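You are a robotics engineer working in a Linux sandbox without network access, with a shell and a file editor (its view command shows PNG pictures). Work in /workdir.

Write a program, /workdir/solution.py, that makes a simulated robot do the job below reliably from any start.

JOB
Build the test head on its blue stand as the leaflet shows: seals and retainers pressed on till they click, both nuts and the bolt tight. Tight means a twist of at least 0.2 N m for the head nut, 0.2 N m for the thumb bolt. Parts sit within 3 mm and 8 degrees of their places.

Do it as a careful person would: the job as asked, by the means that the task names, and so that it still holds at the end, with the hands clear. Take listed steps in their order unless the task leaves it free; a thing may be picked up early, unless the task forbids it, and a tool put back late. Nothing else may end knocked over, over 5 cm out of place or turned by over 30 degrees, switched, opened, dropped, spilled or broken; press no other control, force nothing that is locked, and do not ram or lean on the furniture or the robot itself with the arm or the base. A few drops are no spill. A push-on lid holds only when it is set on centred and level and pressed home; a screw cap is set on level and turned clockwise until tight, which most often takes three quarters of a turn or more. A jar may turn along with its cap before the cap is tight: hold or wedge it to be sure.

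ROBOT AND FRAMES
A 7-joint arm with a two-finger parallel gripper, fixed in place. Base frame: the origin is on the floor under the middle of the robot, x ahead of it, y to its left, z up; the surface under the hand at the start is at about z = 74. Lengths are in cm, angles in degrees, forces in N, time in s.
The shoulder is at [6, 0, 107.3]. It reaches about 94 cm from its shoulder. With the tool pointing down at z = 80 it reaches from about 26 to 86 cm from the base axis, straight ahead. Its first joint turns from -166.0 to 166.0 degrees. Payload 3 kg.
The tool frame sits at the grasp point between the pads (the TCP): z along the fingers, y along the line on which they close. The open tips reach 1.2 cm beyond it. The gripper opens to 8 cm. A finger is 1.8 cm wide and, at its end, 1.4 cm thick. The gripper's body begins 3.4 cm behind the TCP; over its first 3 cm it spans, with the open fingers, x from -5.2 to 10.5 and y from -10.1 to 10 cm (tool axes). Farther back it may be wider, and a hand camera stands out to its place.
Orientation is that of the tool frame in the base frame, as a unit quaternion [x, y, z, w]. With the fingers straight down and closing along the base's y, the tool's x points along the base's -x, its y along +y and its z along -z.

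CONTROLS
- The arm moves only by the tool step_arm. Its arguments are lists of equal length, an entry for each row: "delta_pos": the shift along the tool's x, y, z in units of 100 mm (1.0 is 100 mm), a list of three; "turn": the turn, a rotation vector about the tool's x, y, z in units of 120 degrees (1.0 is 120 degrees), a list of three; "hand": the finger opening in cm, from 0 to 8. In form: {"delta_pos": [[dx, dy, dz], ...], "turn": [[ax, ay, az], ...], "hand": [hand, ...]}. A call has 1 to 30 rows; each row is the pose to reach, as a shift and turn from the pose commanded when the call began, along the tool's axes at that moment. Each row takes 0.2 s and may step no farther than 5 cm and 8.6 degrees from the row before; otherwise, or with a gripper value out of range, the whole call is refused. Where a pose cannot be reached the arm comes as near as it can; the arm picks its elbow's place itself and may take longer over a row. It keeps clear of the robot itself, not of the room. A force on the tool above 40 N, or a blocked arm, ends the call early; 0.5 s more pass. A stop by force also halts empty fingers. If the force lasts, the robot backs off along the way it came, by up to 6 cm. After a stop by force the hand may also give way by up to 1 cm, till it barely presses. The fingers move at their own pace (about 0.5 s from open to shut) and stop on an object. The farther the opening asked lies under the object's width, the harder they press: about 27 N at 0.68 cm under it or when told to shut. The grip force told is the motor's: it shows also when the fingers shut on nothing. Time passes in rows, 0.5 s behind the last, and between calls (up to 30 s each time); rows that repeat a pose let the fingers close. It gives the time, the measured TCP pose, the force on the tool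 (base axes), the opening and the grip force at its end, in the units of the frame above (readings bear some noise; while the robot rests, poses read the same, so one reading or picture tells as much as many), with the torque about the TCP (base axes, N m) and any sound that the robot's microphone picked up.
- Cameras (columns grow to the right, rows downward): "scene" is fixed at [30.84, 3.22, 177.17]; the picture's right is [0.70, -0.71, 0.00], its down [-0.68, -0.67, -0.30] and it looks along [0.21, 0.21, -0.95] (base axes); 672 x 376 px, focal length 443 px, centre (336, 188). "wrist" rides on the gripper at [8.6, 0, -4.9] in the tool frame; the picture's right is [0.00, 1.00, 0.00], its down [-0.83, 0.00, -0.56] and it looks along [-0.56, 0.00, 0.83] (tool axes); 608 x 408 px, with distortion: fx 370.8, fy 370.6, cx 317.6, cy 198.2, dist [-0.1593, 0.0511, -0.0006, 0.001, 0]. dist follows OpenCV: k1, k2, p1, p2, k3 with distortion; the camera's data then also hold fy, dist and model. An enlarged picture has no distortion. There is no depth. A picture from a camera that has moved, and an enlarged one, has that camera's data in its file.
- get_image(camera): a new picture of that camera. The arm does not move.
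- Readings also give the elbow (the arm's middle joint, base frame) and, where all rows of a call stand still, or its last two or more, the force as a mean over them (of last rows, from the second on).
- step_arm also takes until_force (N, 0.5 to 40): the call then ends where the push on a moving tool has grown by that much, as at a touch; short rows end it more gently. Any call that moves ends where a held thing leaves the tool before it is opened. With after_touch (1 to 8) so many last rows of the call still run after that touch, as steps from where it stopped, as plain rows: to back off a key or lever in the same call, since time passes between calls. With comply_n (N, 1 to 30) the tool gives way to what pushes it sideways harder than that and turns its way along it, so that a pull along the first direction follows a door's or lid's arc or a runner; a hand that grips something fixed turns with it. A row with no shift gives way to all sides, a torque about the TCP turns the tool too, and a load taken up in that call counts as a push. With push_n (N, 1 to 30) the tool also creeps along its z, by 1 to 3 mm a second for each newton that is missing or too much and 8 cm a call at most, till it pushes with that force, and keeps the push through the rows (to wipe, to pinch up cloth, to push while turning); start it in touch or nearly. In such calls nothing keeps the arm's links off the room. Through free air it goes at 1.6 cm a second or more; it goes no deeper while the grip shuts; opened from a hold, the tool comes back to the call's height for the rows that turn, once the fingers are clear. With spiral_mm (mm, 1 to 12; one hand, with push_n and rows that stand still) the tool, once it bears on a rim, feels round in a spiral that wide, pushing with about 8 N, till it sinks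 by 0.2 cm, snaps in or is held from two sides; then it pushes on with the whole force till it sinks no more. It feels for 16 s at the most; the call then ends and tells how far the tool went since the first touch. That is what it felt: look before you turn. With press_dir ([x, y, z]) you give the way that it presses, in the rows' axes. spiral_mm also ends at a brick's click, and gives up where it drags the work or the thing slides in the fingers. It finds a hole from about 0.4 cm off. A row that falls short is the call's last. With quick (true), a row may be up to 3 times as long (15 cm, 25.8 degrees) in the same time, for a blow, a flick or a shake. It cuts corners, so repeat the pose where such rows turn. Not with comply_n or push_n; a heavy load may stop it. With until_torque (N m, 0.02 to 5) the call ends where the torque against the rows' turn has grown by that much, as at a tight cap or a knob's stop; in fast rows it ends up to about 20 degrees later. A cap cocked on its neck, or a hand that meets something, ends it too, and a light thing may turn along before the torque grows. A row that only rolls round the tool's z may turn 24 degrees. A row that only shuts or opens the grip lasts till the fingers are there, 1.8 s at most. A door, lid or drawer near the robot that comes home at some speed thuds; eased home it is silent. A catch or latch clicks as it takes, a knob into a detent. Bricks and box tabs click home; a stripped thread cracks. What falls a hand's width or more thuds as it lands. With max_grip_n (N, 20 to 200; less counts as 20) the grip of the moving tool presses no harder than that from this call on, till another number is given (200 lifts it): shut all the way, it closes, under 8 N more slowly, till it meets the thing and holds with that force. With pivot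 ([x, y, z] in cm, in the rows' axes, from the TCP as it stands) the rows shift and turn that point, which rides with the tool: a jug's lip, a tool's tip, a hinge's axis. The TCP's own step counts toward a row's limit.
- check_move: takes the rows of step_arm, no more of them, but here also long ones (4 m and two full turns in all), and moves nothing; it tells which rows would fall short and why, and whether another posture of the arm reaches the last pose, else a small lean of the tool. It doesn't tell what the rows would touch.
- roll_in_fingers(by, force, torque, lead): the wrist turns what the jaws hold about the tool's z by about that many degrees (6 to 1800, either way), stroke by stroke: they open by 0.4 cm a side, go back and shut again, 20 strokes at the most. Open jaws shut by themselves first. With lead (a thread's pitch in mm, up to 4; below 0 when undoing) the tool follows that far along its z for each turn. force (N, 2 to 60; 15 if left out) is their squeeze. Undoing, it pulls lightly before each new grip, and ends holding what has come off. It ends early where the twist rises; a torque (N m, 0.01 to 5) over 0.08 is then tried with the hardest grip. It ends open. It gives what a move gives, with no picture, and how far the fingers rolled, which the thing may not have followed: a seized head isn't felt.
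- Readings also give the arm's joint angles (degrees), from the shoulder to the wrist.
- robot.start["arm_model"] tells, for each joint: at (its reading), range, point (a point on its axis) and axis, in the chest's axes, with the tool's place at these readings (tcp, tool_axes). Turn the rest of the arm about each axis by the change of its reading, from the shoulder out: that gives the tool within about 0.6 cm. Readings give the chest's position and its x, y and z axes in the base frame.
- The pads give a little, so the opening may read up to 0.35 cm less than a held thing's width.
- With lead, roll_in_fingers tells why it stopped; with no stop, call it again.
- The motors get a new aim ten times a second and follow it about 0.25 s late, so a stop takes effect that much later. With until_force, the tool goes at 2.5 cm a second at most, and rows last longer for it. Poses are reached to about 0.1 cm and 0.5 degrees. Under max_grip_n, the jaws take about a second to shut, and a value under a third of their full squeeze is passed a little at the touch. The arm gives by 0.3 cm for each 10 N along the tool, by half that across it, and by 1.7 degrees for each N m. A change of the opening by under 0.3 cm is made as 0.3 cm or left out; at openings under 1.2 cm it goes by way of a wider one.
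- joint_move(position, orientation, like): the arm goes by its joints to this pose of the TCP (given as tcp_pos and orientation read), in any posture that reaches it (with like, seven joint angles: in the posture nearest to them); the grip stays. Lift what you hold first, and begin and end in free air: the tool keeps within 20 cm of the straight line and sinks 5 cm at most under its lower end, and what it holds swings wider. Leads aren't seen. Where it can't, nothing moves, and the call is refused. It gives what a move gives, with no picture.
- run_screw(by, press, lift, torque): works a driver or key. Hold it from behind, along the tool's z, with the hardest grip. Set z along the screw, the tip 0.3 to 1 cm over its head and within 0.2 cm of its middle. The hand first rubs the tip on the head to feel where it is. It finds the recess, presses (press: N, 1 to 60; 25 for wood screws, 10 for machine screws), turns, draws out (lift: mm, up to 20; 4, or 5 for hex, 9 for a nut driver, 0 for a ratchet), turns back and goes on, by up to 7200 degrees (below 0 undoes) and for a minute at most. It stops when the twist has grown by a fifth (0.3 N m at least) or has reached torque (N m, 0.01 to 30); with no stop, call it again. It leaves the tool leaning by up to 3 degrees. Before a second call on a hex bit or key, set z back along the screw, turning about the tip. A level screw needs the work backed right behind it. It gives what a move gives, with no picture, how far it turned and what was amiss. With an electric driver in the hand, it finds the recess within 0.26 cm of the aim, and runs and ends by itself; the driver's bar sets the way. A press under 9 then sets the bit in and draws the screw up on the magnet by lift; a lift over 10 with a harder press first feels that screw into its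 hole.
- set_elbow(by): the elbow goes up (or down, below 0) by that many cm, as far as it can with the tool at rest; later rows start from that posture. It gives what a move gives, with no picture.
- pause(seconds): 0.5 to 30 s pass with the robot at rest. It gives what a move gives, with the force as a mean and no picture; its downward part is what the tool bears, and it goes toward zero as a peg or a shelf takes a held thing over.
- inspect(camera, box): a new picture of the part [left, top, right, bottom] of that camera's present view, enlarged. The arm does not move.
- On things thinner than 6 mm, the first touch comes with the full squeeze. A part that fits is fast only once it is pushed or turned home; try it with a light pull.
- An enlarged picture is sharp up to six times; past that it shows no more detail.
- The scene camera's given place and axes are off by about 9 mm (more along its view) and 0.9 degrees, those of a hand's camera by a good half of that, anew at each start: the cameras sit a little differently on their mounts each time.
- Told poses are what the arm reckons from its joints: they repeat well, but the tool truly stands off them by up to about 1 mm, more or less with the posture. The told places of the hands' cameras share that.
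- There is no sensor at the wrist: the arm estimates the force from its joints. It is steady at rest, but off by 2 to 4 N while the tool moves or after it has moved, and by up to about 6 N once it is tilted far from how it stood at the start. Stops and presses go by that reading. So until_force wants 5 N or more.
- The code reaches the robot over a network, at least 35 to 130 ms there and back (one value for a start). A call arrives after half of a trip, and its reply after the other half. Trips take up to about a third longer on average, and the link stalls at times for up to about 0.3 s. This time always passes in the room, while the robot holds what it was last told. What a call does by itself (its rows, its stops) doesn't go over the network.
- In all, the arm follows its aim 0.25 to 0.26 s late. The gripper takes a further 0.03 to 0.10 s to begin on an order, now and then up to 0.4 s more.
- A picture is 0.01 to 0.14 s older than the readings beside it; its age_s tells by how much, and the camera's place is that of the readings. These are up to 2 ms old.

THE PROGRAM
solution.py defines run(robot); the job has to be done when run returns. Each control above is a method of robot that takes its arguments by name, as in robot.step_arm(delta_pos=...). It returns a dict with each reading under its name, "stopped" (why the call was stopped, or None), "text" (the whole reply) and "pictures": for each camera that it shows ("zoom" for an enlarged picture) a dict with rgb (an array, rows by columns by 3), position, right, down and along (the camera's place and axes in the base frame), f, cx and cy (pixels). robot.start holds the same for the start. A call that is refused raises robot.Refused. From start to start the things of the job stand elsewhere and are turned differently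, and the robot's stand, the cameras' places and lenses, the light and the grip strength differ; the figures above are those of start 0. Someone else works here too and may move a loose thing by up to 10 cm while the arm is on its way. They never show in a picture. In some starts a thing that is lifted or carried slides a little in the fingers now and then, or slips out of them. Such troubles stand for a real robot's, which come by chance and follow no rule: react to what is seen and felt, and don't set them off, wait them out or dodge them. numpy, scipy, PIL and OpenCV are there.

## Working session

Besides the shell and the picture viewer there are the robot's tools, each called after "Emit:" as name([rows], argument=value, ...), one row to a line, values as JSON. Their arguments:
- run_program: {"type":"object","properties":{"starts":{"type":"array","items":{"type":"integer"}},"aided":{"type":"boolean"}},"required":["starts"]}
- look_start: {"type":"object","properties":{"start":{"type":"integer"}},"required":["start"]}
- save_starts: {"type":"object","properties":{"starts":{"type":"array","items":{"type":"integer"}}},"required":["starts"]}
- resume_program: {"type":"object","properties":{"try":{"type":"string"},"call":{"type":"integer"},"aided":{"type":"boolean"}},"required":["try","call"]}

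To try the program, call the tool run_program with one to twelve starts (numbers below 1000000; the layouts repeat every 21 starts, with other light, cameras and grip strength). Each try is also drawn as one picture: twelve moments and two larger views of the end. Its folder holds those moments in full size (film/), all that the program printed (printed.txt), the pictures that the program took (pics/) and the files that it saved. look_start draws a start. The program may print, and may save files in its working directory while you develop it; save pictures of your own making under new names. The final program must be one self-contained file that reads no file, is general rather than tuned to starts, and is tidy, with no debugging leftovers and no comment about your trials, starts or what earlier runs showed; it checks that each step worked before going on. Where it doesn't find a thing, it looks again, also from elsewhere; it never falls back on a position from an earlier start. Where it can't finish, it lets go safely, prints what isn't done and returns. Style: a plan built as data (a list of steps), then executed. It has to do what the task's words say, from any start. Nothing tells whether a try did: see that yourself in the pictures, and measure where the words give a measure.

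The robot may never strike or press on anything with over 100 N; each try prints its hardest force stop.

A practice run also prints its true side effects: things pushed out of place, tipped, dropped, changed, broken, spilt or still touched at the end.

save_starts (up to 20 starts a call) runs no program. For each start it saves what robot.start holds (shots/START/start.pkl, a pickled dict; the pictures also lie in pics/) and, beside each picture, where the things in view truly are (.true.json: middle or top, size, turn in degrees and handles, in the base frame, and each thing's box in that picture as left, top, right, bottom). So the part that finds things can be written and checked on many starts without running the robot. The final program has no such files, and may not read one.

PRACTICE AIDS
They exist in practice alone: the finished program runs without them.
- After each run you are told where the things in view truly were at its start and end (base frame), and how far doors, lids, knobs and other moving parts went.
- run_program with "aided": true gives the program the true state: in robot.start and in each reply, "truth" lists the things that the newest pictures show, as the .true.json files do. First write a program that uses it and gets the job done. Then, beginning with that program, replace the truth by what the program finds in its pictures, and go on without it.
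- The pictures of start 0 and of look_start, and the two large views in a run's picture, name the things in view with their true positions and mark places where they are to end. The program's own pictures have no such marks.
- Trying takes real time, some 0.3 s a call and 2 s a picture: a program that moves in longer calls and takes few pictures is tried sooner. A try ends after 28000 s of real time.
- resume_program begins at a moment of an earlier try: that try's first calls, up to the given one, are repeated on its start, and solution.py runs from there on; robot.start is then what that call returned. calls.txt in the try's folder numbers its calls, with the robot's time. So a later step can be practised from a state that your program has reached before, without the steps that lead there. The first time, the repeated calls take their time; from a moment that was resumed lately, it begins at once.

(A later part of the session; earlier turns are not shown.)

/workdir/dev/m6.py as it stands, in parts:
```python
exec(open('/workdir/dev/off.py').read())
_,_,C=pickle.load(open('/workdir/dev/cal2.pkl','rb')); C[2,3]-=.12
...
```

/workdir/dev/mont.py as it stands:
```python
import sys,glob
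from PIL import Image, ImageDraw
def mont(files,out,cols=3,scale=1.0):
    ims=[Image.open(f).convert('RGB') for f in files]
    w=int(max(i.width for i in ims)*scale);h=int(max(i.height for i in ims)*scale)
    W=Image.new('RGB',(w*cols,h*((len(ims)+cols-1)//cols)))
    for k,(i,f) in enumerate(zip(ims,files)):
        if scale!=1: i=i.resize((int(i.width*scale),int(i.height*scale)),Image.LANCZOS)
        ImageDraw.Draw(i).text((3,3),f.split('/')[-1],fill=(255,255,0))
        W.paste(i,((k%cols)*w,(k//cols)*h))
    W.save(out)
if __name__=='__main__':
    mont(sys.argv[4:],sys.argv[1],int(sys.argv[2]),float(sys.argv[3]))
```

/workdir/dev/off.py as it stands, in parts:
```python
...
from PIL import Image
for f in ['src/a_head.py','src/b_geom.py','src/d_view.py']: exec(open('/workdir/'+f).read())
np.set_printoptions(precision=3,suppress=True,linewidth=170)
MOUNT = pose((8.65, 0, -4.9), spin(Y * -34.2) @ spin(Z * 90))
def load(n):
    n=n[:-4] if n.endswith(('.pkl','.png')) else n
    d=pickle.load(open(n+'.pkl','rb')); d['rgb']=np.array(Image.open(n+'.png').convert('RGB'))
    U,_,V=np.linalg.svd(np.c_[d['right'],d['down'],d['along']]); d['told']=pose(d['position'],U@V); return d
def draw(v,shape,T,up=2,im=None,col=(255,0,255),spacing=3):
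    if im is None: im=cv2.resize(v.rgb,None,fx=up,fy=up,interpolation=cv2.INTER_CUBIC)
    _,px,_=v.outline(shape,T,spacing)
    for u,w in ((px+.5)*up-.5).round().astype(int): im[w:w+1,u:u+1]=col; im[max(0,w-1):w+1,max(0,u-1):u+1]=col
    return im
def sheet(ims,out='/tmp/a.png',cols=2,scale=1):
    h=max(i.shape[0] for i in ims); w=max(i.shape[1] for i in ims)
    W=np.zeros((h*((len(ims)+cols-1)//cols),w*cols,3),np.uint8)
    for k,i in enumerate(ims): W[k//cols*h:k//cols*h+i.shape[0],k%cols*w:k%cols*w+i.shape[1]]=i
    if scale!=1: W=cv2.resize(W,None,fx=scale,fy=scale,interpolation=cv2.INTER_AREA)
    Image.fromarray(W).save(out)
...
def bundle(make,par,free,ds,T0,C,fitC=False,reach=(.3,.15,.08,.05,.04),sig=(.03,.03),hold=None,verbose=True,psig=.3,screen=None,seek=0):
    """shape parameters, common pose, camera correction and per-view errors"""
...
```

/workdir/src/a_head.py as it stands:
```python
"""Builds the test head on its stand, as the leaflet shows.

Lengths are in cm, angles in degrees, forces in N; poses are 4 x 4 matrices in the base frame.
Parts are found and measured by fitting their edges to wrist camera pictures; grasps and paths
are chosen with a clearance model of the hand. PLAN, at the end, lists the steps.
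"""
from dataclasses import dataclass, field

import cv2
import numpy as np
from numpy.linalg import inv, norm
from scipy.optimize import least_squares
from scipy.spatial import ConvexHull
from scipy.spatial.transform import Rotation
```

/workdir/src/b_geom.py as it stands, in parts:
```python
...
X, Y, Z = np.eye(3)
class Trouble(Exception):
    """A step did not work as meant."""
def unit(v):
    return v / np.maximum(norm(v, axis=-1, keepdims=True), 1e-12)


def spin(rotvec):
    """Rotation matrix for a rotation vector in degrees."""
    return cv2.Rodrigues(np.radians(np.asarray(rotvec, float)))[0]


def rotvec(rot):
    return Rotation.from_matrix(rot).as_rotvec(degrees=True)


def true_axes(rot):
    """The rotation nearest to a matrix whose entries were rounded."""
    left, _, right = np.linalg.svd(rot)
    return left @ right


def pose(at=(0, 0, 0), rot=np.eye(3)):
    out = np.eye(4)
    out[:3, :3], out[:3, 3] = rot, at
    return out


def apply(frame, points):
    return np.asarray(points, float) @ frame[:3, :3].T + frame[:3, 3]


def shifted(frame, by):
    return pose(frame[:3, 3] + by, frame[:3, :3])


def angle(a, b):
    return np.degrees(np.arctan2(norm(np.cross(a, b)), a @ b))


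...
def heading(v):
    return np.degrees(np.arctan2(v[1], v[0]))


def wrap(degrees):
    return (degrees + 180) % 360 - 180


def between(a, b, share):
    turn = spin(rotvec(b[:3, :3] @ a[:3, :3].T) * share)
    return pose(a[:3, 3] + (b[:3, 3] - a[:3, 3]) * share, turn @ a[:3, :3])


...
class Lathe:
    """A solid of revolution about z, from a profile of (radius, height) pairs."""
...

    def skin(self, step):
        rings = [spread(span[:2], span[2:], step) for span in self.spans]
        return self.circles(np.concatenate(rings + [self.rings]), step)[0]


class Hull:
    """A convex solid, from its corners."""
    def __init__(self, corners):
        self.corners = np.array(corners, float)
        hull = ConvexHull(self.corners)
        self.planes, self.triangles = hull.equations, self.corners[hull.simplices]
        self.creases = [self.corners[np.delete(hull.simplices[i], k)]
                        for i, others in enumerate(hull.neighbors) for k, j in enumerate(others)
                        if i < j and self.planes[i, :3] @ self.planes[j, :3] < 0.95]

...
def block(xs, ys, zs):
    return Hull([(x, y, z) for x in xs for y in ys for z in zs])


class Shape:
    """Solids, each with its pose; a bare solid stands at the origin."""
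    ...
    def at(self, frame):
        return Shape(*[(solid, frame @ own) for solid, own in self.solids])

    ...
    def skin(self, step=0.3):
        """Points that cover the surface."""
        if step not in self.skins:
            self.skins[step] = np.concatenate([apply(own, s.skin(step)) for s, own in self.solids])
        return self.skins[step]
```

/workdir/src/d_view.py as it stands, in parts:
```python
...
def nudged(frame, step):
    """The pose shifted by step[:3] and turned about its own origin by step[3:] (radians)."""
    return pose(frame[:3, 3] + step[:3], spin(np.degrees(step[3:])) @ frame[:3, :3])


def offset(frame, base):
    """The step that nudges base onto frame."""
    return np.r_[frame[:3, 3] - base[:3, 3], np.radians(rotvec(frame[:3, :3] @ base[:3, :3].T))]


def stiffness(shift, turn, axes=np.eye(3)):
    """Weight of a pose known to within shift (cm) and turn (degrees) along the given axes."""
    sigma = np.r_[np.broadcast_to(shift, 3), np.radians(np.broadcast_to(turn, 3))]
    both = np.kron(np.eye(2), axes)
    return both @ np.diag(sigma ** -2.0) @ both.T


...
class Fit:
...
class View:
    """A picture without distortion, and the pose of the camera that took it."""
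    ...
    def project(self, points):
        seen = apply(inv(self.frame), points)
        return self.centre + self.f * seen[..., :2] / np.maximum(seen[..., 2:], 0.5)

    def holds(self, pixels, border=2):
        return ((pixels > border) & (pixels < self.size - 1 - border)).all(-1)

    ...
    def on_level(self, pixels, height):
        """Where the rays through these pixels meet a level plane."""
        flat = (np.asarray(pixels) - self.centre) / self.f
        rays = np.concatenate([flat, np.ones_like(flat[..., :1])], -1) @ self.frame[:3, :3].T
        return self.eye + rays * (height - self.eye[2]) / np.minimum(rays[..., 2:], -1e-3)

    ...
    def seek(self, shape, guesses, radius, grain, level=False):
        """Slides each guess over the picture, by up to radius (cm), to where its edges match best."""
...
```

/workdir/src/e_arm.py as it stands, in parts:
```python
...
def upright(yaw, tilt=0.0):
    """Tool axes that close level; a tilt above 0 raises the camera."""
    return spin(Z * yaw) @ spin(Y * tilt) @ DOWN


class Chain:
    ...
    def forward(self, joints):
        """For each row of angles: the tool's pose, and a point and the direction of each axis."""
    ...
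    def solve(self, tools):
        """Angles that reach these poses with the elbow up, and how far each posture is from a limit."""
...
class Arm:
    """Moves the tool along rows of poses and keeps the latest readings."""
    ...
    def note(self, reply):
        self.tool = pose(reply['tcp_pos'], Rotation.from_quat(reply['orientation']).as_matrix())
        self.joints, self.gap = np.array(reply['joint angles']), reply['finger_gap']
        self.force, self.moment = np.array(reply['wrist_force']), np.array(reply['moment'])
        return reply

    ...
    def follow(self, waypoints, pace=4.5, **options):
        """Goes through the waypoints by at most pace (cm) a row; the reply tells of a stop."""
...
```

```bash
cd /workdir; cat > src/c_parts.py <<'EOF'


# ---------------------------------------------------------------- the things of the job
# A part's origin is the middle of its foot, z up as it is built in. The stand's -y faces the robot.

BENCH = 74.0
PLATE = 3.4                 # top of the stand's plate, over the bench
POCKET = 0.25               # depth of the valve pockets
DECK = PLATE + 3.6          # top of the cylinder head's body
STEMS = [np.array([side * 2.1, -0.9, 0]) for side in (-1, 1)]
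STUDS = [np.array([side * 6.6, 0, 0]) for side in (-1, 1)]
DOWELS = [np.array([side * 1.5, 1.72, 0]) for side in (-1, 1)]
POST = np.array([0, 1.72, 0])
PEDESTALS = [np.array([-9.0, y, 0]) for y in (-8, -2)]


def slab(x, y, low, high):
    return block((-x, x), (-y, y), (low, high))


def mouth(radius, height):
    """The rim of a hole in a level face."""
    return Lathe((radius, height), (radius - 0.01, height))


def pin(radius, low, high, tip, chamfer):
    return Lathe((radius, low), (radius, high - chamfer), (tip, high), (0, high))


def each(solid, places):
    return [(solid, pose(at)) for at in places]


def valve(radius):
    return Shape(Lathe((0, 0), (radius, 0), (radius, 0.17), (0.8, 0.6), (0.5, 1.05), (0.348, 1.7), (0.348, 7.4),
                       (0.28, 7.46), (0.28, 7.64), (0.348, 7.7), (0.348, 8.89), (0.25, 9), (0, 9)))


def rocker(side):
    xs = (side * 1.65, side * 2.55)
    shaft = Lathe((0.5, 1.08), (0.5, 1.62), (0.845, 1.62), (0.845, 2.58), (0.5, 2.58), (0.5, 3.02), (0.42, 3.1),
                  (0, 3.1))
    return [(shaft, pose(Z * 6.39, spin(Y * 90 * side))),
            Hull([(x, y, z) for x in xs for y, z in ((-3.1, 5.62), (-3.1, 6.28), (-0.6, 5.73), (-0.6, 6.96))]),
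            Hull([(x, y, z) for x in xs for y, z in ((2.0, 6.2), (2.0, 6.79), (0.6, 5.73), (0.6, 6.96))]),
            (Lathe((0, 5.65), (0.22, 5.65), (0.22, 7.48), (0, 7.48)), pose((side * 2.1, 1.6, 0)))]


CORNERS = [np.array([x, y, 1]) for x in (-1, 1) for y in (-1, 1)]
STAND = Shape(
    Hull([sign * corner for sign in CORNERS for corner in
          ((10.55, 5.55, 0), (10.27, 5.83, 0), (10.55, 5.55, 1.07), (10.27, 5.83, 1.07), (10.27, 5.55, 1.35))]),
    slab(8.53, 3.59, 1.35, PLATE - 0.03),
    *each(pin(0.395, PLATE, 7.18, 0.3, 0.1), STUDS),
    *each(pin(0.46, 1.35, 1.63, 0.46, 0.01), [sign * (9.45, 4.73, 0) for sign in CORNERS]),
    (mouth(1.76, PLATE), pose(STEMS[0])), (mouth(1.51, PLATE), pose(STEMS[1])))
BOARD = Shape(
    slab(12.48, 11.48, 0, 0.8),
    (Lathe((0.9, 0.8), (0.9, 5.78), (0.44, 5.78), (0.44, 4.8)), pose((8.6, 7.1, 0))),
    *each(pin(0.3, 0.8, 1.55, 0.18, 0.2), [(-3, 7.5, 0), (0, 7.5, 0)]),
    *each(Lathe((0.9, 0.8), (0.9, 1.5), (0, 1.5)), PEDESTALS))
LEAFLET = Shape(Hull([(x, y, z) for x in (-21.1, 21.1) for y, z in ((0, 0), (0.2, 0), (14.4, 26.6), (14.5, 26.4))]))

HEAD = Shape(
    slab(4.58, 2.75, 0, 3.6), (mouth(0.545, 3.6), pose(POST)),
    *[block((side * 4.58, side * 8.06), (-1.46, 1.46), (0, 2.06)) for side in (-1, 1)],
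    *each(mouth(0.455, 2.06), STUDS), *each(pin(0.3, 3.6, 4.52, 0.185, 0.2), DOWELS),
    *each(Lathe((0.575, 3.6), (0.575, 4.72), (0.515, 4.78), (0.39, 4.78), (0.39, 3.8)), STEMS))
NUT = Shape(Lathe((0.435, 0), (0.855, 0), (0.855, 0.5), (1.3, 0.5), (1.3, 1.39), (1.24, 1.45), (0.535, 1.45),
                  (0.435, 1.34), (0.435, 0)))
SEAT = Shape(Lathe((0.62, 0), (1.348, 0), (1.348, 0.3), (1.293, 0.355), (0.84, 0.355), (0.84, 0.58), (0.76, 0.66),
                   (0.67, 0.66), (0.62, 0.61), (0.62, 0)))
SEAL = Shape(Lathe((0.39, 0), (0.775, 0), (0.775, 0.42), (0.725, 0.485), (0.775, 0.55), (0.775, 0.94),
                   (0.675, 1.045), (0.49, 1.045), (0.39, 0.945), (0.39, 0)))
SPRING = Shape(Lathe((0.92, 0), (1.12, 0), (1.19, 0.1), (1.19, 3.1), (1.12, 3.2), (0.92, 3.2), (0.92, 0)))
RETAINER = Shape(Lathe((0.41, 0), (0.8, 0), (0.8, 0.38), (1.247, 0.38), (1.247, 0.945), (1.19, 1), (0.576, 1),
                       (0.576, 1.005), (0.41, 1.005), (0.41, 0)))
CAP = Shape(Lathe((0, 0.7), (0.39, 0.7), (0.39, 0), (0.65, 0), (0.65, 0.55), (0.6, 0.605), (0.65, 0.66),
                  (0.65, 0.915), (0.554, 1.02), (0, 1.02)))
CARRIER = Shape(slab(2.17, 0.97, 0, 1.07), slab(1.08, 0.975, 1.07, 7.38), mouth(0.655, 7.383),
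                *each(mouth(0.33, 1.07), [(-1.5, 0, 0), (1.5, 0, 0)]), *rocker(-1), *rocker(1))
BOLT = Shape(Lathe((0, 0), (0.27, 0), (0.39, 0.15), (0.39, 8.13), (0.69, 8.13), (0.775, 8.21), (0.775, 8.82),
                   (1.2, 8.82), (1.28, 8.9), (1.28, 9.82), (1.2, 9.9), (0, 9.9)))


@dataclass(eq=False)
class Grip:
    """The pads close on the line from a to b, along across; on a round part, from any side."""
    a: np.ndarray
    b: np.ndarray
    width: float
    across: np.ndarray = None


def band(low, high, width):
    return Grip(Z * low, Z * high, width)


@dataclass(eq=False)
class Kind:
    name: str
    shape: Shape
    count: int = 1
    grips: tuple = ()       # the first is the one it is built in with
    tips: float = 0.0       # how high over its foot the finger tips then end
    steady: float = 10.0    # it falls back on its foot from this lean
    colours: tuple = ()

    @property
    def round(self):
        return len(self.shape.solids) == 1


INTAKE = Kind('intake valve', valve(1.6), 1, (band(5, 8.9, 0.7),), 7.3, 15)
EXHAUST = Kind('exhaust valve', valve(1.35), 1, (band(5, 8.9, 0.7),), 7.3, 15)
HEADS = Kind('cylinder head', HEAD, 1, (Grip(Z * 0.5, Z * 3.5, 5.6, Y),), 2.6, 15)
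NUTS = Kind('head nut', NUT, 2, (band(0.5, 1.4, 2.62),), 0.7, 35)
SEATS = Kind('spring seat', SEAT, 2, (band(0, 0.33, 2.7),), -0.1, 70)
SEALS = Kind('stem seal', SEAL, 2, (band(0, 0.95, 1.55),), 0.3, 45)
SPRINGS = Kind('valve spring', SPRING, 2, (band(0.3, 3.1, 2.38),), 1.7, 25)
RETAINERS = Kind('spring retainer', RETAINER, 2, (band(0.38, 0.96, 2.5),), 0.42, 40)
CAPS = Kind('lash cap', CAP, 2, (band(0, 0.92, 1.3),), 0.3, 40)
CARRIERS = Kind('rocker carrier', CARRIER, 1,
                (Grip(Z * 4.5, Z * 7.3, 2.0, Y), Grip(Z * 6.0, Z * 6.8, 6.2, X)), 5.8, 8)
BOLTS = Kind('thumb bolt', BOLT, 1, (band(8.85, 9.87, 2.6),), 8.9, 0)
KINDS = (INTAKE, EXHAUST, HEADS, NUTS, SEATS, SEALS, SPRINGS, RETAINERS, CAPS, CARRIERS, BOLTS)


@dataclass(eq=False)
class Thing:
    kind: Kind
    pose: np.ndarray
    loose: bool = True

    @property
    def shape(self):
        return self.kind.shape.at(self.pose)

    @property
    def skin(self):
        return apply(self.pose, self.kind.shape.skin(0.8 if self.kind.shape is LEAFLET else 0.3))

    @property
    def middle(self):
        skin = self.kind.shape.skin()
        return apply(self.pose, (skin.min(0) + skin.max(0)) / 2)

    @property
    def lean(self):
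        return angle(self.pose[:3, 2], Z)


# The hand in tool axes; a finger has the face of its pad at y = 0.
TIP = 1.2
FINGER = Shape(block((-0.9, 0.9), (0, 1.45), (-0.55, TIP)),
               Hull([(x, y, z) for x in (-1, 1) for y, z in
                     ((0.1, -0.55), (1.5, 0), (2.7, -2.2), (2.7, -3.4), (0.1, -3.4))]))
BODY = Shape(Hull([sign * corner for sign in CORNERS for corner in
                   ((1.9, 10.2, -3.35), (2.6, 10.3, -4.2), (3.3, 10.3, -10))]),
             block((-5.4, -2.8), (-1.9, 1.9), (-8.5, -4.3)),
             Hull([(x, y, z) for y in (-1.7, 1.7) for x, z in
                   ((1.9, -4.6), (9.6, -4.6), (11, -5.7), (11, -10), (1.9, -10))]),
             slab(6, 6, -30, -10))
MOUNT = pose((8.6, 0, -4.9), spin(Y * -34.25) @ spin(Z * 90))


def fingers(gap):
    return FINGER.at(pose(Y * gap / 2)) + FINGER.at(pose(-Y * gap / 2, spin(Z * 180)))
EOF
cat > src/f_scene.py <<'EOF'


# ---------------------------------------------------------------- what stands where, and ways round it

class Scene:
    """The things on the bench, as far as they are known."""

    def __init__(self):
        self.things = []
        self.stand = self.board = self.leaflet = None

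    def add(self, kind, frame, loose=True):
        self.things.append(Thing(kind, frame, loose))
        return self.things[-1]

    def floor(self, points):
        """The height of the level surface under each point."""
        height = np.full(points.shape[:-1], BENCH)
        for thing, decks in ((self.stand, [(0, 0, 10.4, 5.7, 1.35), (0, 0, 8.5, 3.6, PLATE)]),
                             (self.board, [(0, 0, 12.5, 11.5, 0.8)] + [(*at[:2], 0.7, 0.7, 1.5) for at in PEDESTALS])):
            if thing:
                x, y, _ = np.moveaxis(apply(inv(thing.pose), points), -1, 0)
                for mid_x, mid_y, half_x, half_y, top in decks:
                    height[(abs(x - mid_x) < half_x) & (abs(y - mid_y) < half_y)] = BENCH + top
        return height

    def screen(self, *skipped):
        return sum((thing.shape for thing in self.things if thing not in skipped), Shape())


class Obstacles:
    """Tells how far the hand keeps from a set of things and from the bench."""
    FAR = 2.5

    def __init__(self, scene, *skipped):
        self.floor = scene.floor
        self.skins = [thing.skin for thing in scene.things if thing not in skipped] + [-Z[None] * 100]
        self.lows = np.array([skin.min(0) for skin in self.skins]) - self.FAR
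        self.highs = np.array([skin.max(0) for skin in self.skins]) + self.FAR

    def clearance(self, hand, tool):
        """The least distance of a shape of hulls, riding on the tool, from anything; FAR at most."""
        placed = hand.at(tool).solids
        corners = [apply(frame, solid.corners) for solid, frame in placed]
        every = np.concatenate(corners)
        least = min(self.FAR, (every[:, 2] - self.floor(every)).min())
        for (solid, frame), box in zip(placed, corners):
            low, high = box.min(0), box.max(0)
            for index in np.flatnonzero(((high > self.lows) & (low < self.highs)).all(1)):
                skin = self.skins[index]
                near = skin[((skin > low - least) & (skin < high + least)).all(1)] if least > 0 else skin[:0]
                if len(near):
                    least = min(least, solid.distances(apply(inv(frame), near)).min())
        return least

    def along(self, hand, waypoints, enough=0.0):
        """The least clearance on the way through the waypoints; gives up once it is below enough."""
        least = self.clearance(hand, waypoints[0])
        for a, b in zip(waypoints, waypoints[1:]):
            length = norm(b[:3, 3] - a[:3, 3]) + norm(rotvec(b[:3, :3] @ a[:3, :3].T)) / 5
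            count = int(length / 1.2) + 1
            for k in range(count):
                if least < enough:
                    return least
                least = min(least, self.clearance(hand, between(a, b, (k + 1) / count)))
        return least


class Mover:
    """Takes the hand, and what it holds, round the things of the scene."""

    def __init__(self, arm, scene):
        self.arm, self.scene = arm, scene

    def route(self, goal, hand, obstacles):
        """Waypoints up, across and down to the goal, no higher than is needed; or None."""
        arm, start = self.arm, self.arm.tool
        needed = [min(0.6, obstacles.clearance(hand, end) - 0.12) for end in (start, goal)]
        lower, upper = sorted((start[2, 3], goal[2, 3]))
        heights = [(start[2, 3], goal[2, 3])] + [(max(start[2, 3], h), max(goal[2, 3], h)) for h in
                                                 np.r_[lower + 3:upper:4, upper + np.array([0, 2, 4, 7, 10, 14, 20, 27])]]
        for first, last in heights:
            ends = [shifted(start, Z * (first - start[2, 3])), shifted(goal, Z * (last - goal[2, 3]))]
            joints, room = arm.chain.solve(ends)
            if room[1] < 0:
                continue
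            joints[0, 6] = arm.joints[6] + wrap(joints[0, 6] - arm.joints[6])
            shares = np.linspace(0, 1, int(abs(joints[1] - joints[0]).max() / 12) + 2)
            across = arm.chain.forward(joints[0] + np.outer(shares, joints[1] - joints[0]))[0]
            errors = offset(ends[0], across[0]), offset(ends[1], across[-1])
            across = [nudged(point, (1 - share) * errors[0] + share * errors[1]) for point, share in zip(across, shares)]
            free = min(1.2, *[max(0.6, obstacles.clearance(hand, end)) - 0.12 for end in (start, goal)])
            free = free if (first, last) == heights[0] else 1.2
            if (obstacles.along(hand, across, free) >= free
                    and obstacles.along(hand, [start, ends[0]], needed[0]) >= needed[0]
                    and obstacles.along(hand, [ends[1], goal], needed[1]) >= needed[1]):
                return across, joints[1]
        return None

    def go(self, goal, load=None, opening=None):
        """Brings the tool to the goal; load is the thing in the fingers, with its pose in tool axes."""
        arm = self.arm
        opening = arm.opening if opening is None else opening
        hand = BODY + fingers(arm.gap)
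        if load:
            hand += Shape((load.kind.shape.wrapping(), load.pose))
        elif abs(opening - arm.gap) > 0.2:
            hand += fingers(opening)
        obstacles = Obstacles(self.scene, load)
        found = self.route(goal, hand, obstacles)
        if not found:
            raise Trouble('there is no free way for the hand')
        across, posture = found
        arm.opening = opening
        stopped = arm.follow(across + [goal])['stopped']
        if abs(arm.joints[2]) > 25 and not stopped and obstacles.clearance(hand, goal) > 1.2:
            arm.take_posture(goal)
        if stopped or norm(arm.tool[:3, 3] - goal[:3, 3]) > 1:
            raise Trouble(f'the hand did not get through ({stopped})')
EOF
python3 - <<'EOF'
s=open('/workdir/src/b_geom.py').read()
s=s.replace('''    def skin(self, step):
        points = [self.corners,''','''    def distances(self, points):
        """At least how far each point is outside; below 0 inside."""
        return (points @ self.planes[:, :3].T + self.planes[:, 3]).max(1)

    def skin(self, step):
        points = [self.corners,''')
s=s.replace('''        self.planes, self.triangles = hull.equations, self.corners[hull.simplices]
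''','''        self.planes, self.triangles = np.unique(hull.equations.round(6), axis=0), self.corners[hull.simplices]
''').replace("if i < j and self.planes[i, :3] @ self.planes[j, :3] < 0.95]","if i < j and hull.equations[i, :3] @ hull.equations[j, :3] < 0.95]")
s+='''
    def wrapping(self):
        """A box that holds the shape."""
        return block(*zip(self.skin().min(0), self.skin().max(0)))
'''
open('/workdir/src/b_geom.py','w').write(s)
s=open('/workdir/src/e_arm.py').read()
s+='''
    def take_posture(self, tool):
        """Brings the elbow back up over the arm, with the tool at this pose."""
        joints, room = self.chain.solve([tool])
        if room[0] >= 0:
            try:
                self.note(self.robot.joint_move(position=tool[:3, 3].tolist(), like=joints[0].tolist(),
                                                orientation=Rotation.from_matrix(tool[:3, :3]).as_quat().tolist()))
            except self.robot.Refused:
                pass
'''
open('/workdir/src/e_arm.py','w').write(s)
EOF
cat > src/g_eye.py <<'EOF'


# ---------------------------------------------------------------- the wrist camera

class Eye:
    """Takes pictures with the wrist camera and knows how that truly sits on its mount."""

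    def __init__(self, arm, scene):
        self.arm, self.scene = arm, scene
        self.lens = arm.robot.start['pictures']['wrist']
        self.correction = np.eye(4)

    def aim(self, target, yaw, tilt, distance, share=0.0):
        """The tool pose that shows the target from that far, share of a focal length over the middle."""
        camera = pose(target, upright(yaw, tilt) @ MOUNT[:3, :3]) @ pose(-unit(Z - Y * share) * distance)
        return camera @ inv(MOUNT)

    def box(self, points):
        """The part of the camera's own picture that holds these points."""
        lens, size = self.lens, np.array(self.lens['rgb'].shape[1::-1])
        if points is None:
            return [0, 0, *size.tolist()]
        seen = apply(inv(self.arm.tool @ MOUNT @ self.correction), points)
        flat = np.clip(seen[:, :2] / np.maximum(seen[:, 2:], 1), -1.2, 1.2)
        square = (flat ** 2).sum(1, keepdims=True)
        flat *= 1 + lens['dist'][0] * square + lens['dist'][1] * square ** 2
        pixels = np.clip(flat * lens['f'] + (lens['cx'], lens['cy']), 0, size)
        low, high = pixels.min(0), pixels.max(0)
        half = size / 2 * np.clip(((high - low + 6) / size).max(), 1 / 6, 1)
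        middle = np.clip((low + high) / 2, half, size - half)
        return np.r_[middle - half, middle + half].round().astype(int).tolist()

    def view(self, points=None):
        """A new picture, enlarged as far as these points allow."""
        picture = self.arm.robot.inspect(camera='wrist', box=self.box(points))['pictures']['zoom']
        told = pose(picture['position'], true_axes(np.c_[picture['right'], picture['down'], picture['along']]))
        view = View(picture, told @ self.correction)
        view.tool = told @ inv(MOUNT)
        view.hand = view.screen = fingers(self.arm.gap).at(view.tool)
        return view

    def place(self, view):
        """Gives an earlier picture the camera's pose as it is known now."""
        view.frame = view.tool @ MOUNT @ self.correction
        view.eye = view.frame[:3, 3]
        return view

    def calibrate(self, views, stand):
        """Finds the camera's pose on its mount, and the stand's, from pictures of the stand."""
        for reach in (0.5, 0.15, 0.08):
            sightings = []
            for view in map(self.place, views):
                start = view.seek(STAND, [stand.pose], 4 * reach, reach / 4)[0].pose
                fit = view.fit(STAND, start, stiffness(1, 2), reach=reach)
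                if fit.score > 0.35:
                    spread_ = inv(fit.weight + stiffness(5, 10)) + inv(stiffness(0.04, 0.06))
                    sightings.append((view.tool @ MOUNT, inv(view.frame) @ fit.pose, np.linalg.cholesky(inv(spread_)).T))
            if len(sightings) < 3:
                raise Trouble('the stand is not seen clearly enough')
            level = pose((*stand.pose[:2, 3], BENCH), spin(Z * heading(stand.pose[:3, 0])))

            def residuals(steps):
                camera, where = nudged(np.eye(4), steps[:6]), nudged(level, steps[6:])
                errors = [root @ offset(told @ camera @ seen, where) for told, seen, root in sightings]
                return np.r_[np.concatenate(errors), steps / (0.5, 0.5, 0.8, 0.01, 0.01, 0.01, 9, 9, 0.02, 5e-4, 5e-4, 1)]

            result = least_squares(residuals, np.zeros(12), loss='soft_l1', f_scale=2)
            self.correction, stand.pose = nudged(np.eye(4), result.x[:6]), nudged(level, result.x[6:])
        return result
EOF
cat > dev/build.sh <<'EOF'
#!/bin/bash
# build.sh [extra files]: concatenates the sources into solution.py
cd /workdir; cat src/*.py "$@" > solution.py; python3 -c "import solution"
EOF
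chmod +x dev/build.sh
python3 - <<'EOF'
s=open('/workdir/dev/off.py').read()
s=s.replace("for f in ['src/a_head.py','src/b_geom.py','src/d_view.py']: exec(open('/workdir/'+f).read())","for f in sorted(glob.glob('/workdir/src/*.py')): exec(compile(open(f).read(),f,'exec'))").replace("MOUNT = pose((8.65, 0, -4.9), spin(Y * -34.2) @ spin(Z * 90))\n","")
open('/workdir/dev/off.py','w').write(s)
EOF
cat > /tmp/c.py <<'EOF'
exec(open('/workdir/dev/off.py').read())
for k in (STAND,BOARD,LEAFLET,HEAD,CARRIER,NUT): t=time.time(); print(len(k.skin()),time.time()-t)
class R: start=pickle.load(open('/workdir/shots/2/start.pkl','rb'))
arm=Arm(R); sc=Scene(); eye=Eye(arm,sc)
ds=[load(f) for f in sorted(glob.glob('/workdir/runs/008_start2/st??.pkl'))]
def mk(d):
    v=View(d,d['told']); v.tool=d['told']@inv(MOUNT); v.screen=fingers(d['gap']).at(v.tool); return v
for d in ds: T=d['told']@inv(MOUNT); print(T[:3,3],np.round(heading(T[:3,1])-90),np.round(angle(T[:3,2],-Z)),d['f'],end=' | ')
for sel in (range(17),range(0,17,2),range(1,17,2),range(6)):
    st=Thing(Kind('stand',STAND),pose((55.5,26.3,74),spin(Z*-43))); eye.correction=np.eye(4); t=time.time()
    r=eye.calibrate([mk(ds[i]) for i in sel],st); print(); print(time.time()-t,eye.correction[:3,3],rotvec(eye.correction[:3,:3]),st.pose[:3,3],rotvec(st.pose[:3,:3]),r.cost,len(r.fun))
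EOF
python3 /tmp/c.py
```

```text
33069 0.03464460372924805
32750 0.018230199813842773
73021 0.029852628707885742
6343 0.012057781219482422
3975 0.013292789459228516
409 0.0002834796905517578
[50.706 22.98  93.059] 45.0 1.0 678.6 | [56.89  29.1   95.949] 45.0 29.0 733.6 | [46.798 19.107 89.81 ] 45.0 21.0 676.3 | [49.074 28.244 93.195] -10.0 0.0 465.4 | [50.029 32.23  94.729] -45.0 0.0 505.2 | [54.947 34.274 94.858] -90.0 0.0 506.7 | [58.644 31.845 93.28 ] -129.0 0.0 681.4 | [54.007 26.317 94.092] -135.0 24.0 676.9 | [54.923 34.278 94.812] -90.0 0.0 506.5 | [55.375 26.787 98.068] -45.0 24.0 547.4 | [46.632 35.579 92.123] -45.0 16.0 505.3 | [49.374 25.147 93.154] 20.0 0.0 676.9 | [54.974 20.163 94.728] -270.0 1.0 506.5 | [59.936 22.242 94.76 ] -225.0 1.0 505.2 | [63.296 18.799 92.029] -225.0 16.0 505.0 | [54.54  27.659 98.042] -225.0 24.0 548.2 | [ 45.164  17.485 104.639] 45.0 0.0 1069.1 | 
4.401381731033325 [ 0.073 -0.261  0.488] [-0.201 -0.628  0.15 ] [55.115 26.809 74.076] [ -0.07   -0.043 -44.937] 34.22928310602229 114

2.4592490196228027 [ 0.043 -0.319  0.515] [-0.199 -0.57   0.12 ] [55.106 26.812 74.012] [ -0.036  -0.025 -44.868] 17.171129335013937 66

2.1747357845306396 [ 0.065 -0.259  0.56 ] [-0.206 -0.605  0.087] [55.123 26.81  74.021] [ -0.024  -0.018 -44.882] 16.20557548099193 60

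1.598649263381958 [ 0.038 -0.307  0.537] [-0.211 -0.581  0.199] [55.106 26.806 74.016] [ -0.015  -0.015 -44.971] 11.834724851707431 48
```

```bash
cd /workdir; python3 - <<'EOF'
s=open('/workdir/src/b_geom.py').read()
s=s.replace('''            self.skins[step] = np.concatenate([apply(own, s.skin(step)) for s, own in self.solids])
''','''            points = np.concatenate([apply(own, s.skin(step)) for s, own in self.solids])
            if len(points) > 2000:
                points = points[np.unique((points / step).round(), axis=0, return_index=True)[1]]
            self.skins[step] = points
''')
open('/workdir/src/b_geom.py','w').write(s)
EOF
cat > src/h_sight.py <<'EOF'


# ---------------------------------------------------------------- finding the fixtures

def standing(at, yaw):
    return pose((at[0], at[1], BENCH), spin(Z * yaw))


def on_bench(shift=3.0, turn=10.0):
    """The hold of a thing that stands level: it may only slide and turn."""
    return stiffness((shift, shift, 0.02), (0.1, 0.1, turn))


def find_blue(view, shape, areas, yaws):
    """The best fit of a blue fixture among the blue patches of a picture."""
    best = Fit(np.eye(4))
    for level in (0.15, 0.4, 0.65):
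        blue = (view.tone[..., 2] - view.tone[..., 0] > level).astype(np.uint8)
        for contour in cv2.findContours(blue, cv2.RETR_EXTERNAL, cv2.CHAIN_APPROX_SIMPLE)[0]:
            middle, sides, turn = cv2.minAreaRect(view.on_level(contour[:, 0], BENCH + 1)[:, :2].astype(np.float32))
            if areas[0] < sides[0] * sides[1] < areas[1] and norm(middle) < 110:
                guesses = [standing(middle, yaw) for yaw in yaws(middle, turn + 90 * (sides[0] < sides[1]))]
                for found in view.seek(shape, guesses, 4, 0.35, level=True)[:1]:
                    fit = view.fit(shape, found.pose, stiffness((3, 3, 0.5), (0.5, 0.5, 10)), reach=0.6)
                    middle_seen = view.holds(view.project(fit.pose[:3, 3]), 40)
                    best = fit if middle_seen and fit.score > best.score else best
    return best


class Sight:
    """Finds the fixtures and the parts."""

    def __init__(self, arm, scene, mover):
        self.arm, self.scene, self.mover, self.eye = arm, scene, mover, Eye(arm, scene)

    def look_from(self, camera, yaw, tilt):
        self.mover.go(pose(camera, upright(yaw, tilt) @ MOUNT[:3, :3]) @ inv(MOUNT))
        return self.eye.view()

    def find_stand(self):
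        def facing_robot(middle, yaw):
            return [yaw + 180 * (abs(wrap(yaw + 90 - heading(middle))) > 90) + more for more in range(-9, 10, 3)]

        first = heading(self.arm.tool[:3, 3])
        for more in (0, -35, 35, -70, 70, -105, 105, -140, 140):
            yaw = np.clip(wrap(first + more), -150, 150)
            view = self.look_from(spin(Z * yaw) @ (50, 0, BENCH + 52), yaw, 18)
            fit = find_blue(view, STAND, (150, 380), facing_robot)
            print('stand', fit.score, fit.pose[:3, 3], heading(fit.pose[:3, 0]))
            if fit.score > 0.55:
                at = standing(fit.pose[:3, 3], heading(fit.pose[:3, 0]))
                self.scene.stand = self.scene.add(Kind('stand', STAND), at, loose=False)
                return
        raise Trouble('the stand is not to be seen')

    def find_leaflet(self, view):
        guesses = [self.scene.stand.pose @ pose(Y * 22, spin(Z * yaw)) for yaw in np.arange(-24, 25, 1.5)]
        fits = [view.fit(LEAFLET, view.seek(LEAFLET, [found.pose], 3, 0.3, level=True)[0].pose, on_bench(), reach=1)
                for x in (-10, 0, 10) for found in view.seek(LEAFLET, [shifted(g, g[:3, 0] * x) for g in guesses],
                                                             9, 0.6, level=True)[:2]]
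        return max(fits, key=lambda fit: fit.score)

    def set_up(self):
        scene, eye = self.scene, self.eye
        self.find_stand()
        stand = scene.stand
        yaw = heading(stand.pose[:3, 1])
        wide = self.look_from(apply(stand.pose, (0, -6, 52)), yaw, 0)
        fit = self.find_leaflet(wide)
        print('leaflet', fit.score, fit.pose[:3, 3], heading(fit.pose[:3, 0]))
        scene.leaflet = scene.add(Kind('leaflet', LEAFLET), fit.pose, loose=False)
        views = []
        for turn, tilt, distance in ((0, 22, 27), (-85, 0, 27), (0, -8, 30), (85, 0, 27), (160, 0, 27), (90, 25, 26)):
            self.mover.go(eye.aim(apply(stand.pose, Z * 3), yaw + turn, tilt, distance, 0.1))
            views.append(eye.view(stand.skin))
        result = eye.calibrate(views, stand)
        print('calibration', result.cost, len(result.fun), eye.correction[:3, 3], rotvec(eye.correction[:3, :3]), stand.pose[:3, 3], rotvec(stand.pose[:3, :3]))
        fit = self.find_leaflet(eye.place(wide))
        scene.leaflet.pose = fit.pose
        print('leaflet', fit.score, fit.pose[:3, 3], heading(fit.pose[:3, 0]))
EOF
cat > dev/devlib.py <<'EOF'

import pickle, time, os
from PIL import Image
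np.set_printoptions(precision=2, suppress=True, linewidth=200)
LOG = dict(n=0, tag='v', truth=None)
class Spy:
    """saves every picture with its camera data"""
    def __init__(s, robot): s._r = robot; s.start = robot.start; s.Refused = robot.Refused; s.last = robot.start
    def __getattr__(s, name):
        f = getattr(s._r, name)
        def call(**kw):
            r = f(**kw)
            if 'tcp_pos' in r: s.last = r
            if name == 'inspect':
                p = r['pictures']['zoom']; nm = '%03d_%s' % (LOG['n'], LOG['tag']); LOG['n'] += 1; LOG['truth'] = r.get('truth'); LOG['name'] = nm
                Image.fromarray(p['rgb']).save(nm + '.png', compress_level=1)
                d = {k: v for k, v in p.items() if k != 'rgb'}; d.update(truth=r.get('truth'), name=nm, gap=s.last['finger_gap'], box=kw['box'], q=s.last['joint angles'])
                pickle.dump(d, open(nm + '.pkl', 'wb'))
            return r
        return call
EOF
cat > dev/x3.py <<'EOF'
def run(robot):
    robot = Spy(robot); arm = Arm(robot); scene = Scene(); mover = Mover(arm, scene); sight = Sight(arm, scene, mover); eye = sight.eye
    t = time.time(); LOG['tag'] = 'setup'
    sight.set_up(); print('t', time.time() - t, robot.last['time'])
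    S = scene.stand.pose; yaw = heading(S[:3, 1]); done = []
    pickle.dump(dict(C=eye.correction, stand=S, leaflet=scene.leaflet.pose), open('cal.pk', 'wb'))
    for x, y in [(36, -14), (36, 4), (2, 4), (-30, 4), (-30, -14), (2, -14)]:
        LOG['tag'] = 'survey'
        try: v = sight.look_from(apply(S, (x, y, 36)), yaw, 20)
        except Trouble as e: print('skip', x, y, e); continue
        truth = LOG['truth']
        for th in truth:
            if 'centre' not in th: continue
            c = np.array(th['centre']); px = v.project(c)
            if v.holds(px, 30) and px[1] < 300 and abs(px[0] - 304) < 190 and not any(norm(c - d) < .5 for d in done):
                done.append(c); LOG['tag'] = th['name'].replace(' ', '_'); r = max(th['size']) / 2 + .8
                eye.view(c + r * np.r_[np.eye(3), -np.eye(3)])
    print(len(done), 't', time.time() - t, robot.last['time'])
EOF
dev/build.sh dev/devlib.py dev/x3.py
```

```text
(no output)
```

Emit:
run_program(starts=[0], aided=true)

```text
start 0: the program ran to its end; ended at 49 s after 42 calls; force stops 0; side effects: none; picture: runs/011_start0/film.png
truly, at the start (base frame, cm): bright intake valve middle [48.2, 47.0, 78.5], turned -76.0 degrees; black exhaust valve middle [38.1, 31.9, 78.5], turned 86.0 degrees; cylinder head middle [29.7, 47.8, 76.4], turned -42.0 degrees; spring seat middle [59.3, 6.5, 75.8], turned -49.0 degrees; valve spring middle [67.7, 1.2, 76.4], turned 168.0 degrees; lash cap middle [81.8, 24.6, 74.5], turned 159.0 degrees; spring seat middle [63.9, 10.4, 75.8], turned -49.0 degrees; valve spring middle [83.4, 1.3, 76.4], turned 88.0 degrees; lash cap middle [64.8, 15.3, 75.3], turned 152.0 degrees; rocker carrier middle [54.4, 40.0, 77.7], turned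 -9.0 degrees; stem seal middle [57.1, -0.4, 74.5], turned 52.0 degrees; spring retainer middle [80.6, -4.2, 75.0], turned 41.0 degrees; head nut middle [42.3, 40.3, 74.7], turned 104.0 degrees; stem seal middle [57.6, -4.4, 74.5], turned -71.0 degrees; spring retainer middle [84.6, 28.5, 74.5], turned 60.0 degrees; head nut middle [45.9, 59.9, 74.7], turned 150.0 degrees
truly, at the end (base frame, cm): bright intake valve middle [48.2, 47.0, 78.5], turned -76.0 degrees; black exhaust valve middle [38.1, 31.9, 78.5], turned 86.0 degrees; cylinder head middle [29.7, 47.8, 76.4], turned -42.0 degrees; spring seat middle [59.3, 6.5, 75.8], turned -49.0 degrees; valve spring middle [67.7, 1.2, 76.4], turned 168.0 degrees; spring seat middle [63.9, 10.4, 75.8], turned -49.0 degrees; valve spring middle [83.4, 1.3, 76.4], turned 88.0 degrees; lash cap middle [64.8, 15.3, 75.3], turned 152.0 degrees; rocker carrier middle [54.4, 40.0, 77.7], turned -9.0 degrees; stem seal middle [57.1, -0.4, 74.5], turned 52.0 degrees; spring retainer middle [80.6, -4.2, 75.0], turned 41.0 degrees; head nut middle [42.3, 40.3, 74.7], turned 104.0 degrees; stem seal middle [57.6, -4.4, 74.5], turned -71.0 degrees; spring retainer middle [84.6, 28.5, 74.5], turned 60.0 degrees; thumb bolt middle [63.8, 30.3, 74.9], turned 13.0 degrees; kitting board middle [71.2, 4.9, 76.9], turned -49.0 degrees
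stand 0.7481316372751244 [51.67 29.2  74.9 ] -45.170949397563426
leaflet 0.7950409639808581 [64.69 52.05 74.01] -49.933286375532774
calibration 10.574226049875431 48 [ 0.33 -0.02  0.54] [-0.53  0.44 -0.04] [51.59 30.3  74.02] [ -0.01  -0.   -45.2 ]
leaflet 0.9318613373574501 [64.53 53.05 74.02] -50.074465180188284
t 24.849772691726685 31.1
skip 36 4 there is no free way for the hand
15 t 42.9759635925293 48.6
```

```bash
cd /workdir; python3 dev/mont.py /tmp/a.png 6 0.5 $(ls runs/011_start0/0*.png | sed -n '3,32p')
```

```text
(no output)
```

View /tmp/a.png

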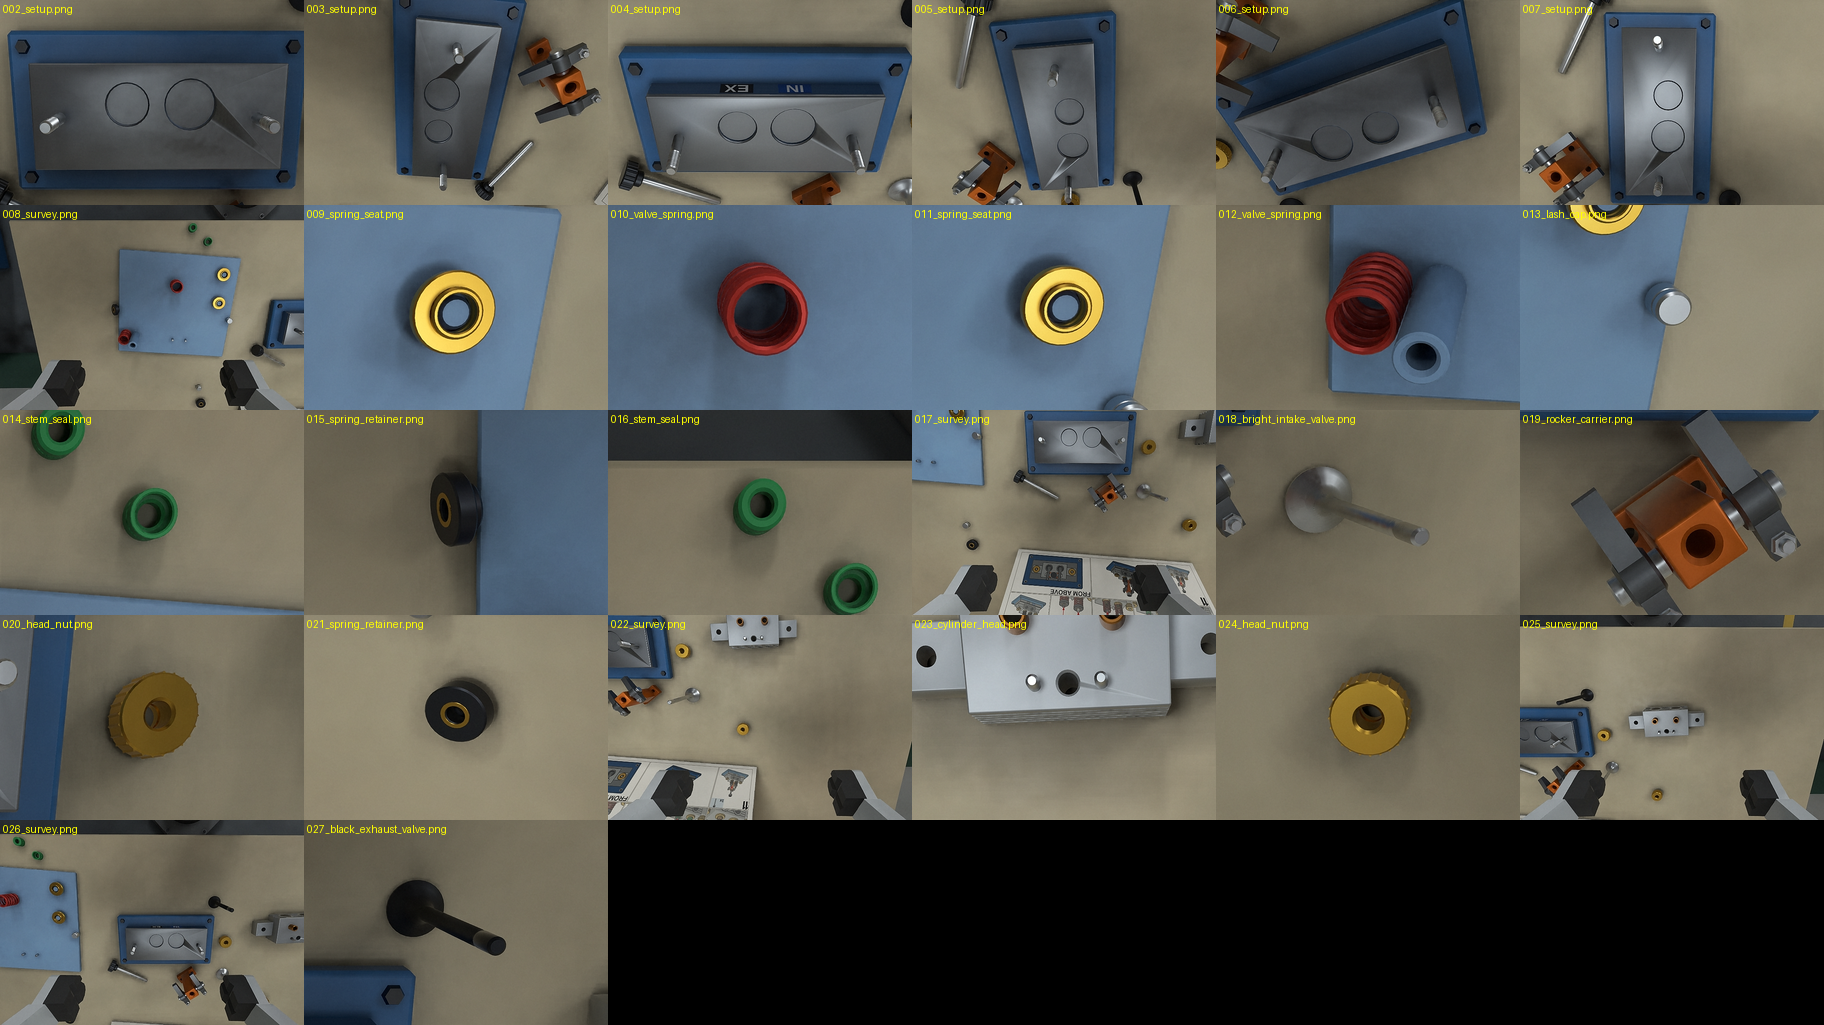

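```bash
cd /workdir; cat > /tmp/c.py <<'EOF'
exec(open('/workdir/dev/off.py').read())
R='/workdir/runs/011_start0/'; cal=pickle.load(open(R+'cal.pk','rb')); C=cal['C']
ds=[load(R+'014_stem_seal')]
mk=lambda p:Shape(Lathe((p['b2'],0),(p['R']-p['c0'],0),(p['R'],p['c0']),(p['R'],.42),(.725,.485),(p['R'],.55),(p['R'],.94),(.675,1.045),(.49,1.045),(.39,.945),(.39,p['d']),(p['b'],p['d']),(p['b'],.06),(p['b2'],0)))
par,T,_,V=bundle(mk,dict(b=.58,b2=.64,R=.775,c0=.03,d=.6),['b','b2','d','R'],ds,pose((57.1,-.4,75.045),spin(X*180)),C,reach=(.08,.06,.05,.04),sig=(.001,.001),hold=stiffness((1,1,.01),.01),psig=.1,seek=.4)
v,Ti=V[0]; sheet([draw(v,mk(par),Ti,4)[500:1200,900:1600],cv2.resize(v.rgb,None,fx=4,fy=4,interpolation=cv2.INTER_CUBIC)[500:1200,900:1600]])
EOF
python3 /tmp/c.py
```

```text
{'b': '0.619~0.004', 'b2': '0.660~0.003', 'd': '0.526~0.020', 'R': '0.788~0.002'}
T [57.063 -0.48  75.045] [180.  -0.   0.] C [ 0.333 -0.018  0.54 ] [-0.529  0.436 -0.037] [0.004 0.003 0.01  0.    0.    0.    0.    0.    0.    0.    0.    0.   ]
score [0.694]
E [[-0.]
 [-0.]
 [ 0.]]
```

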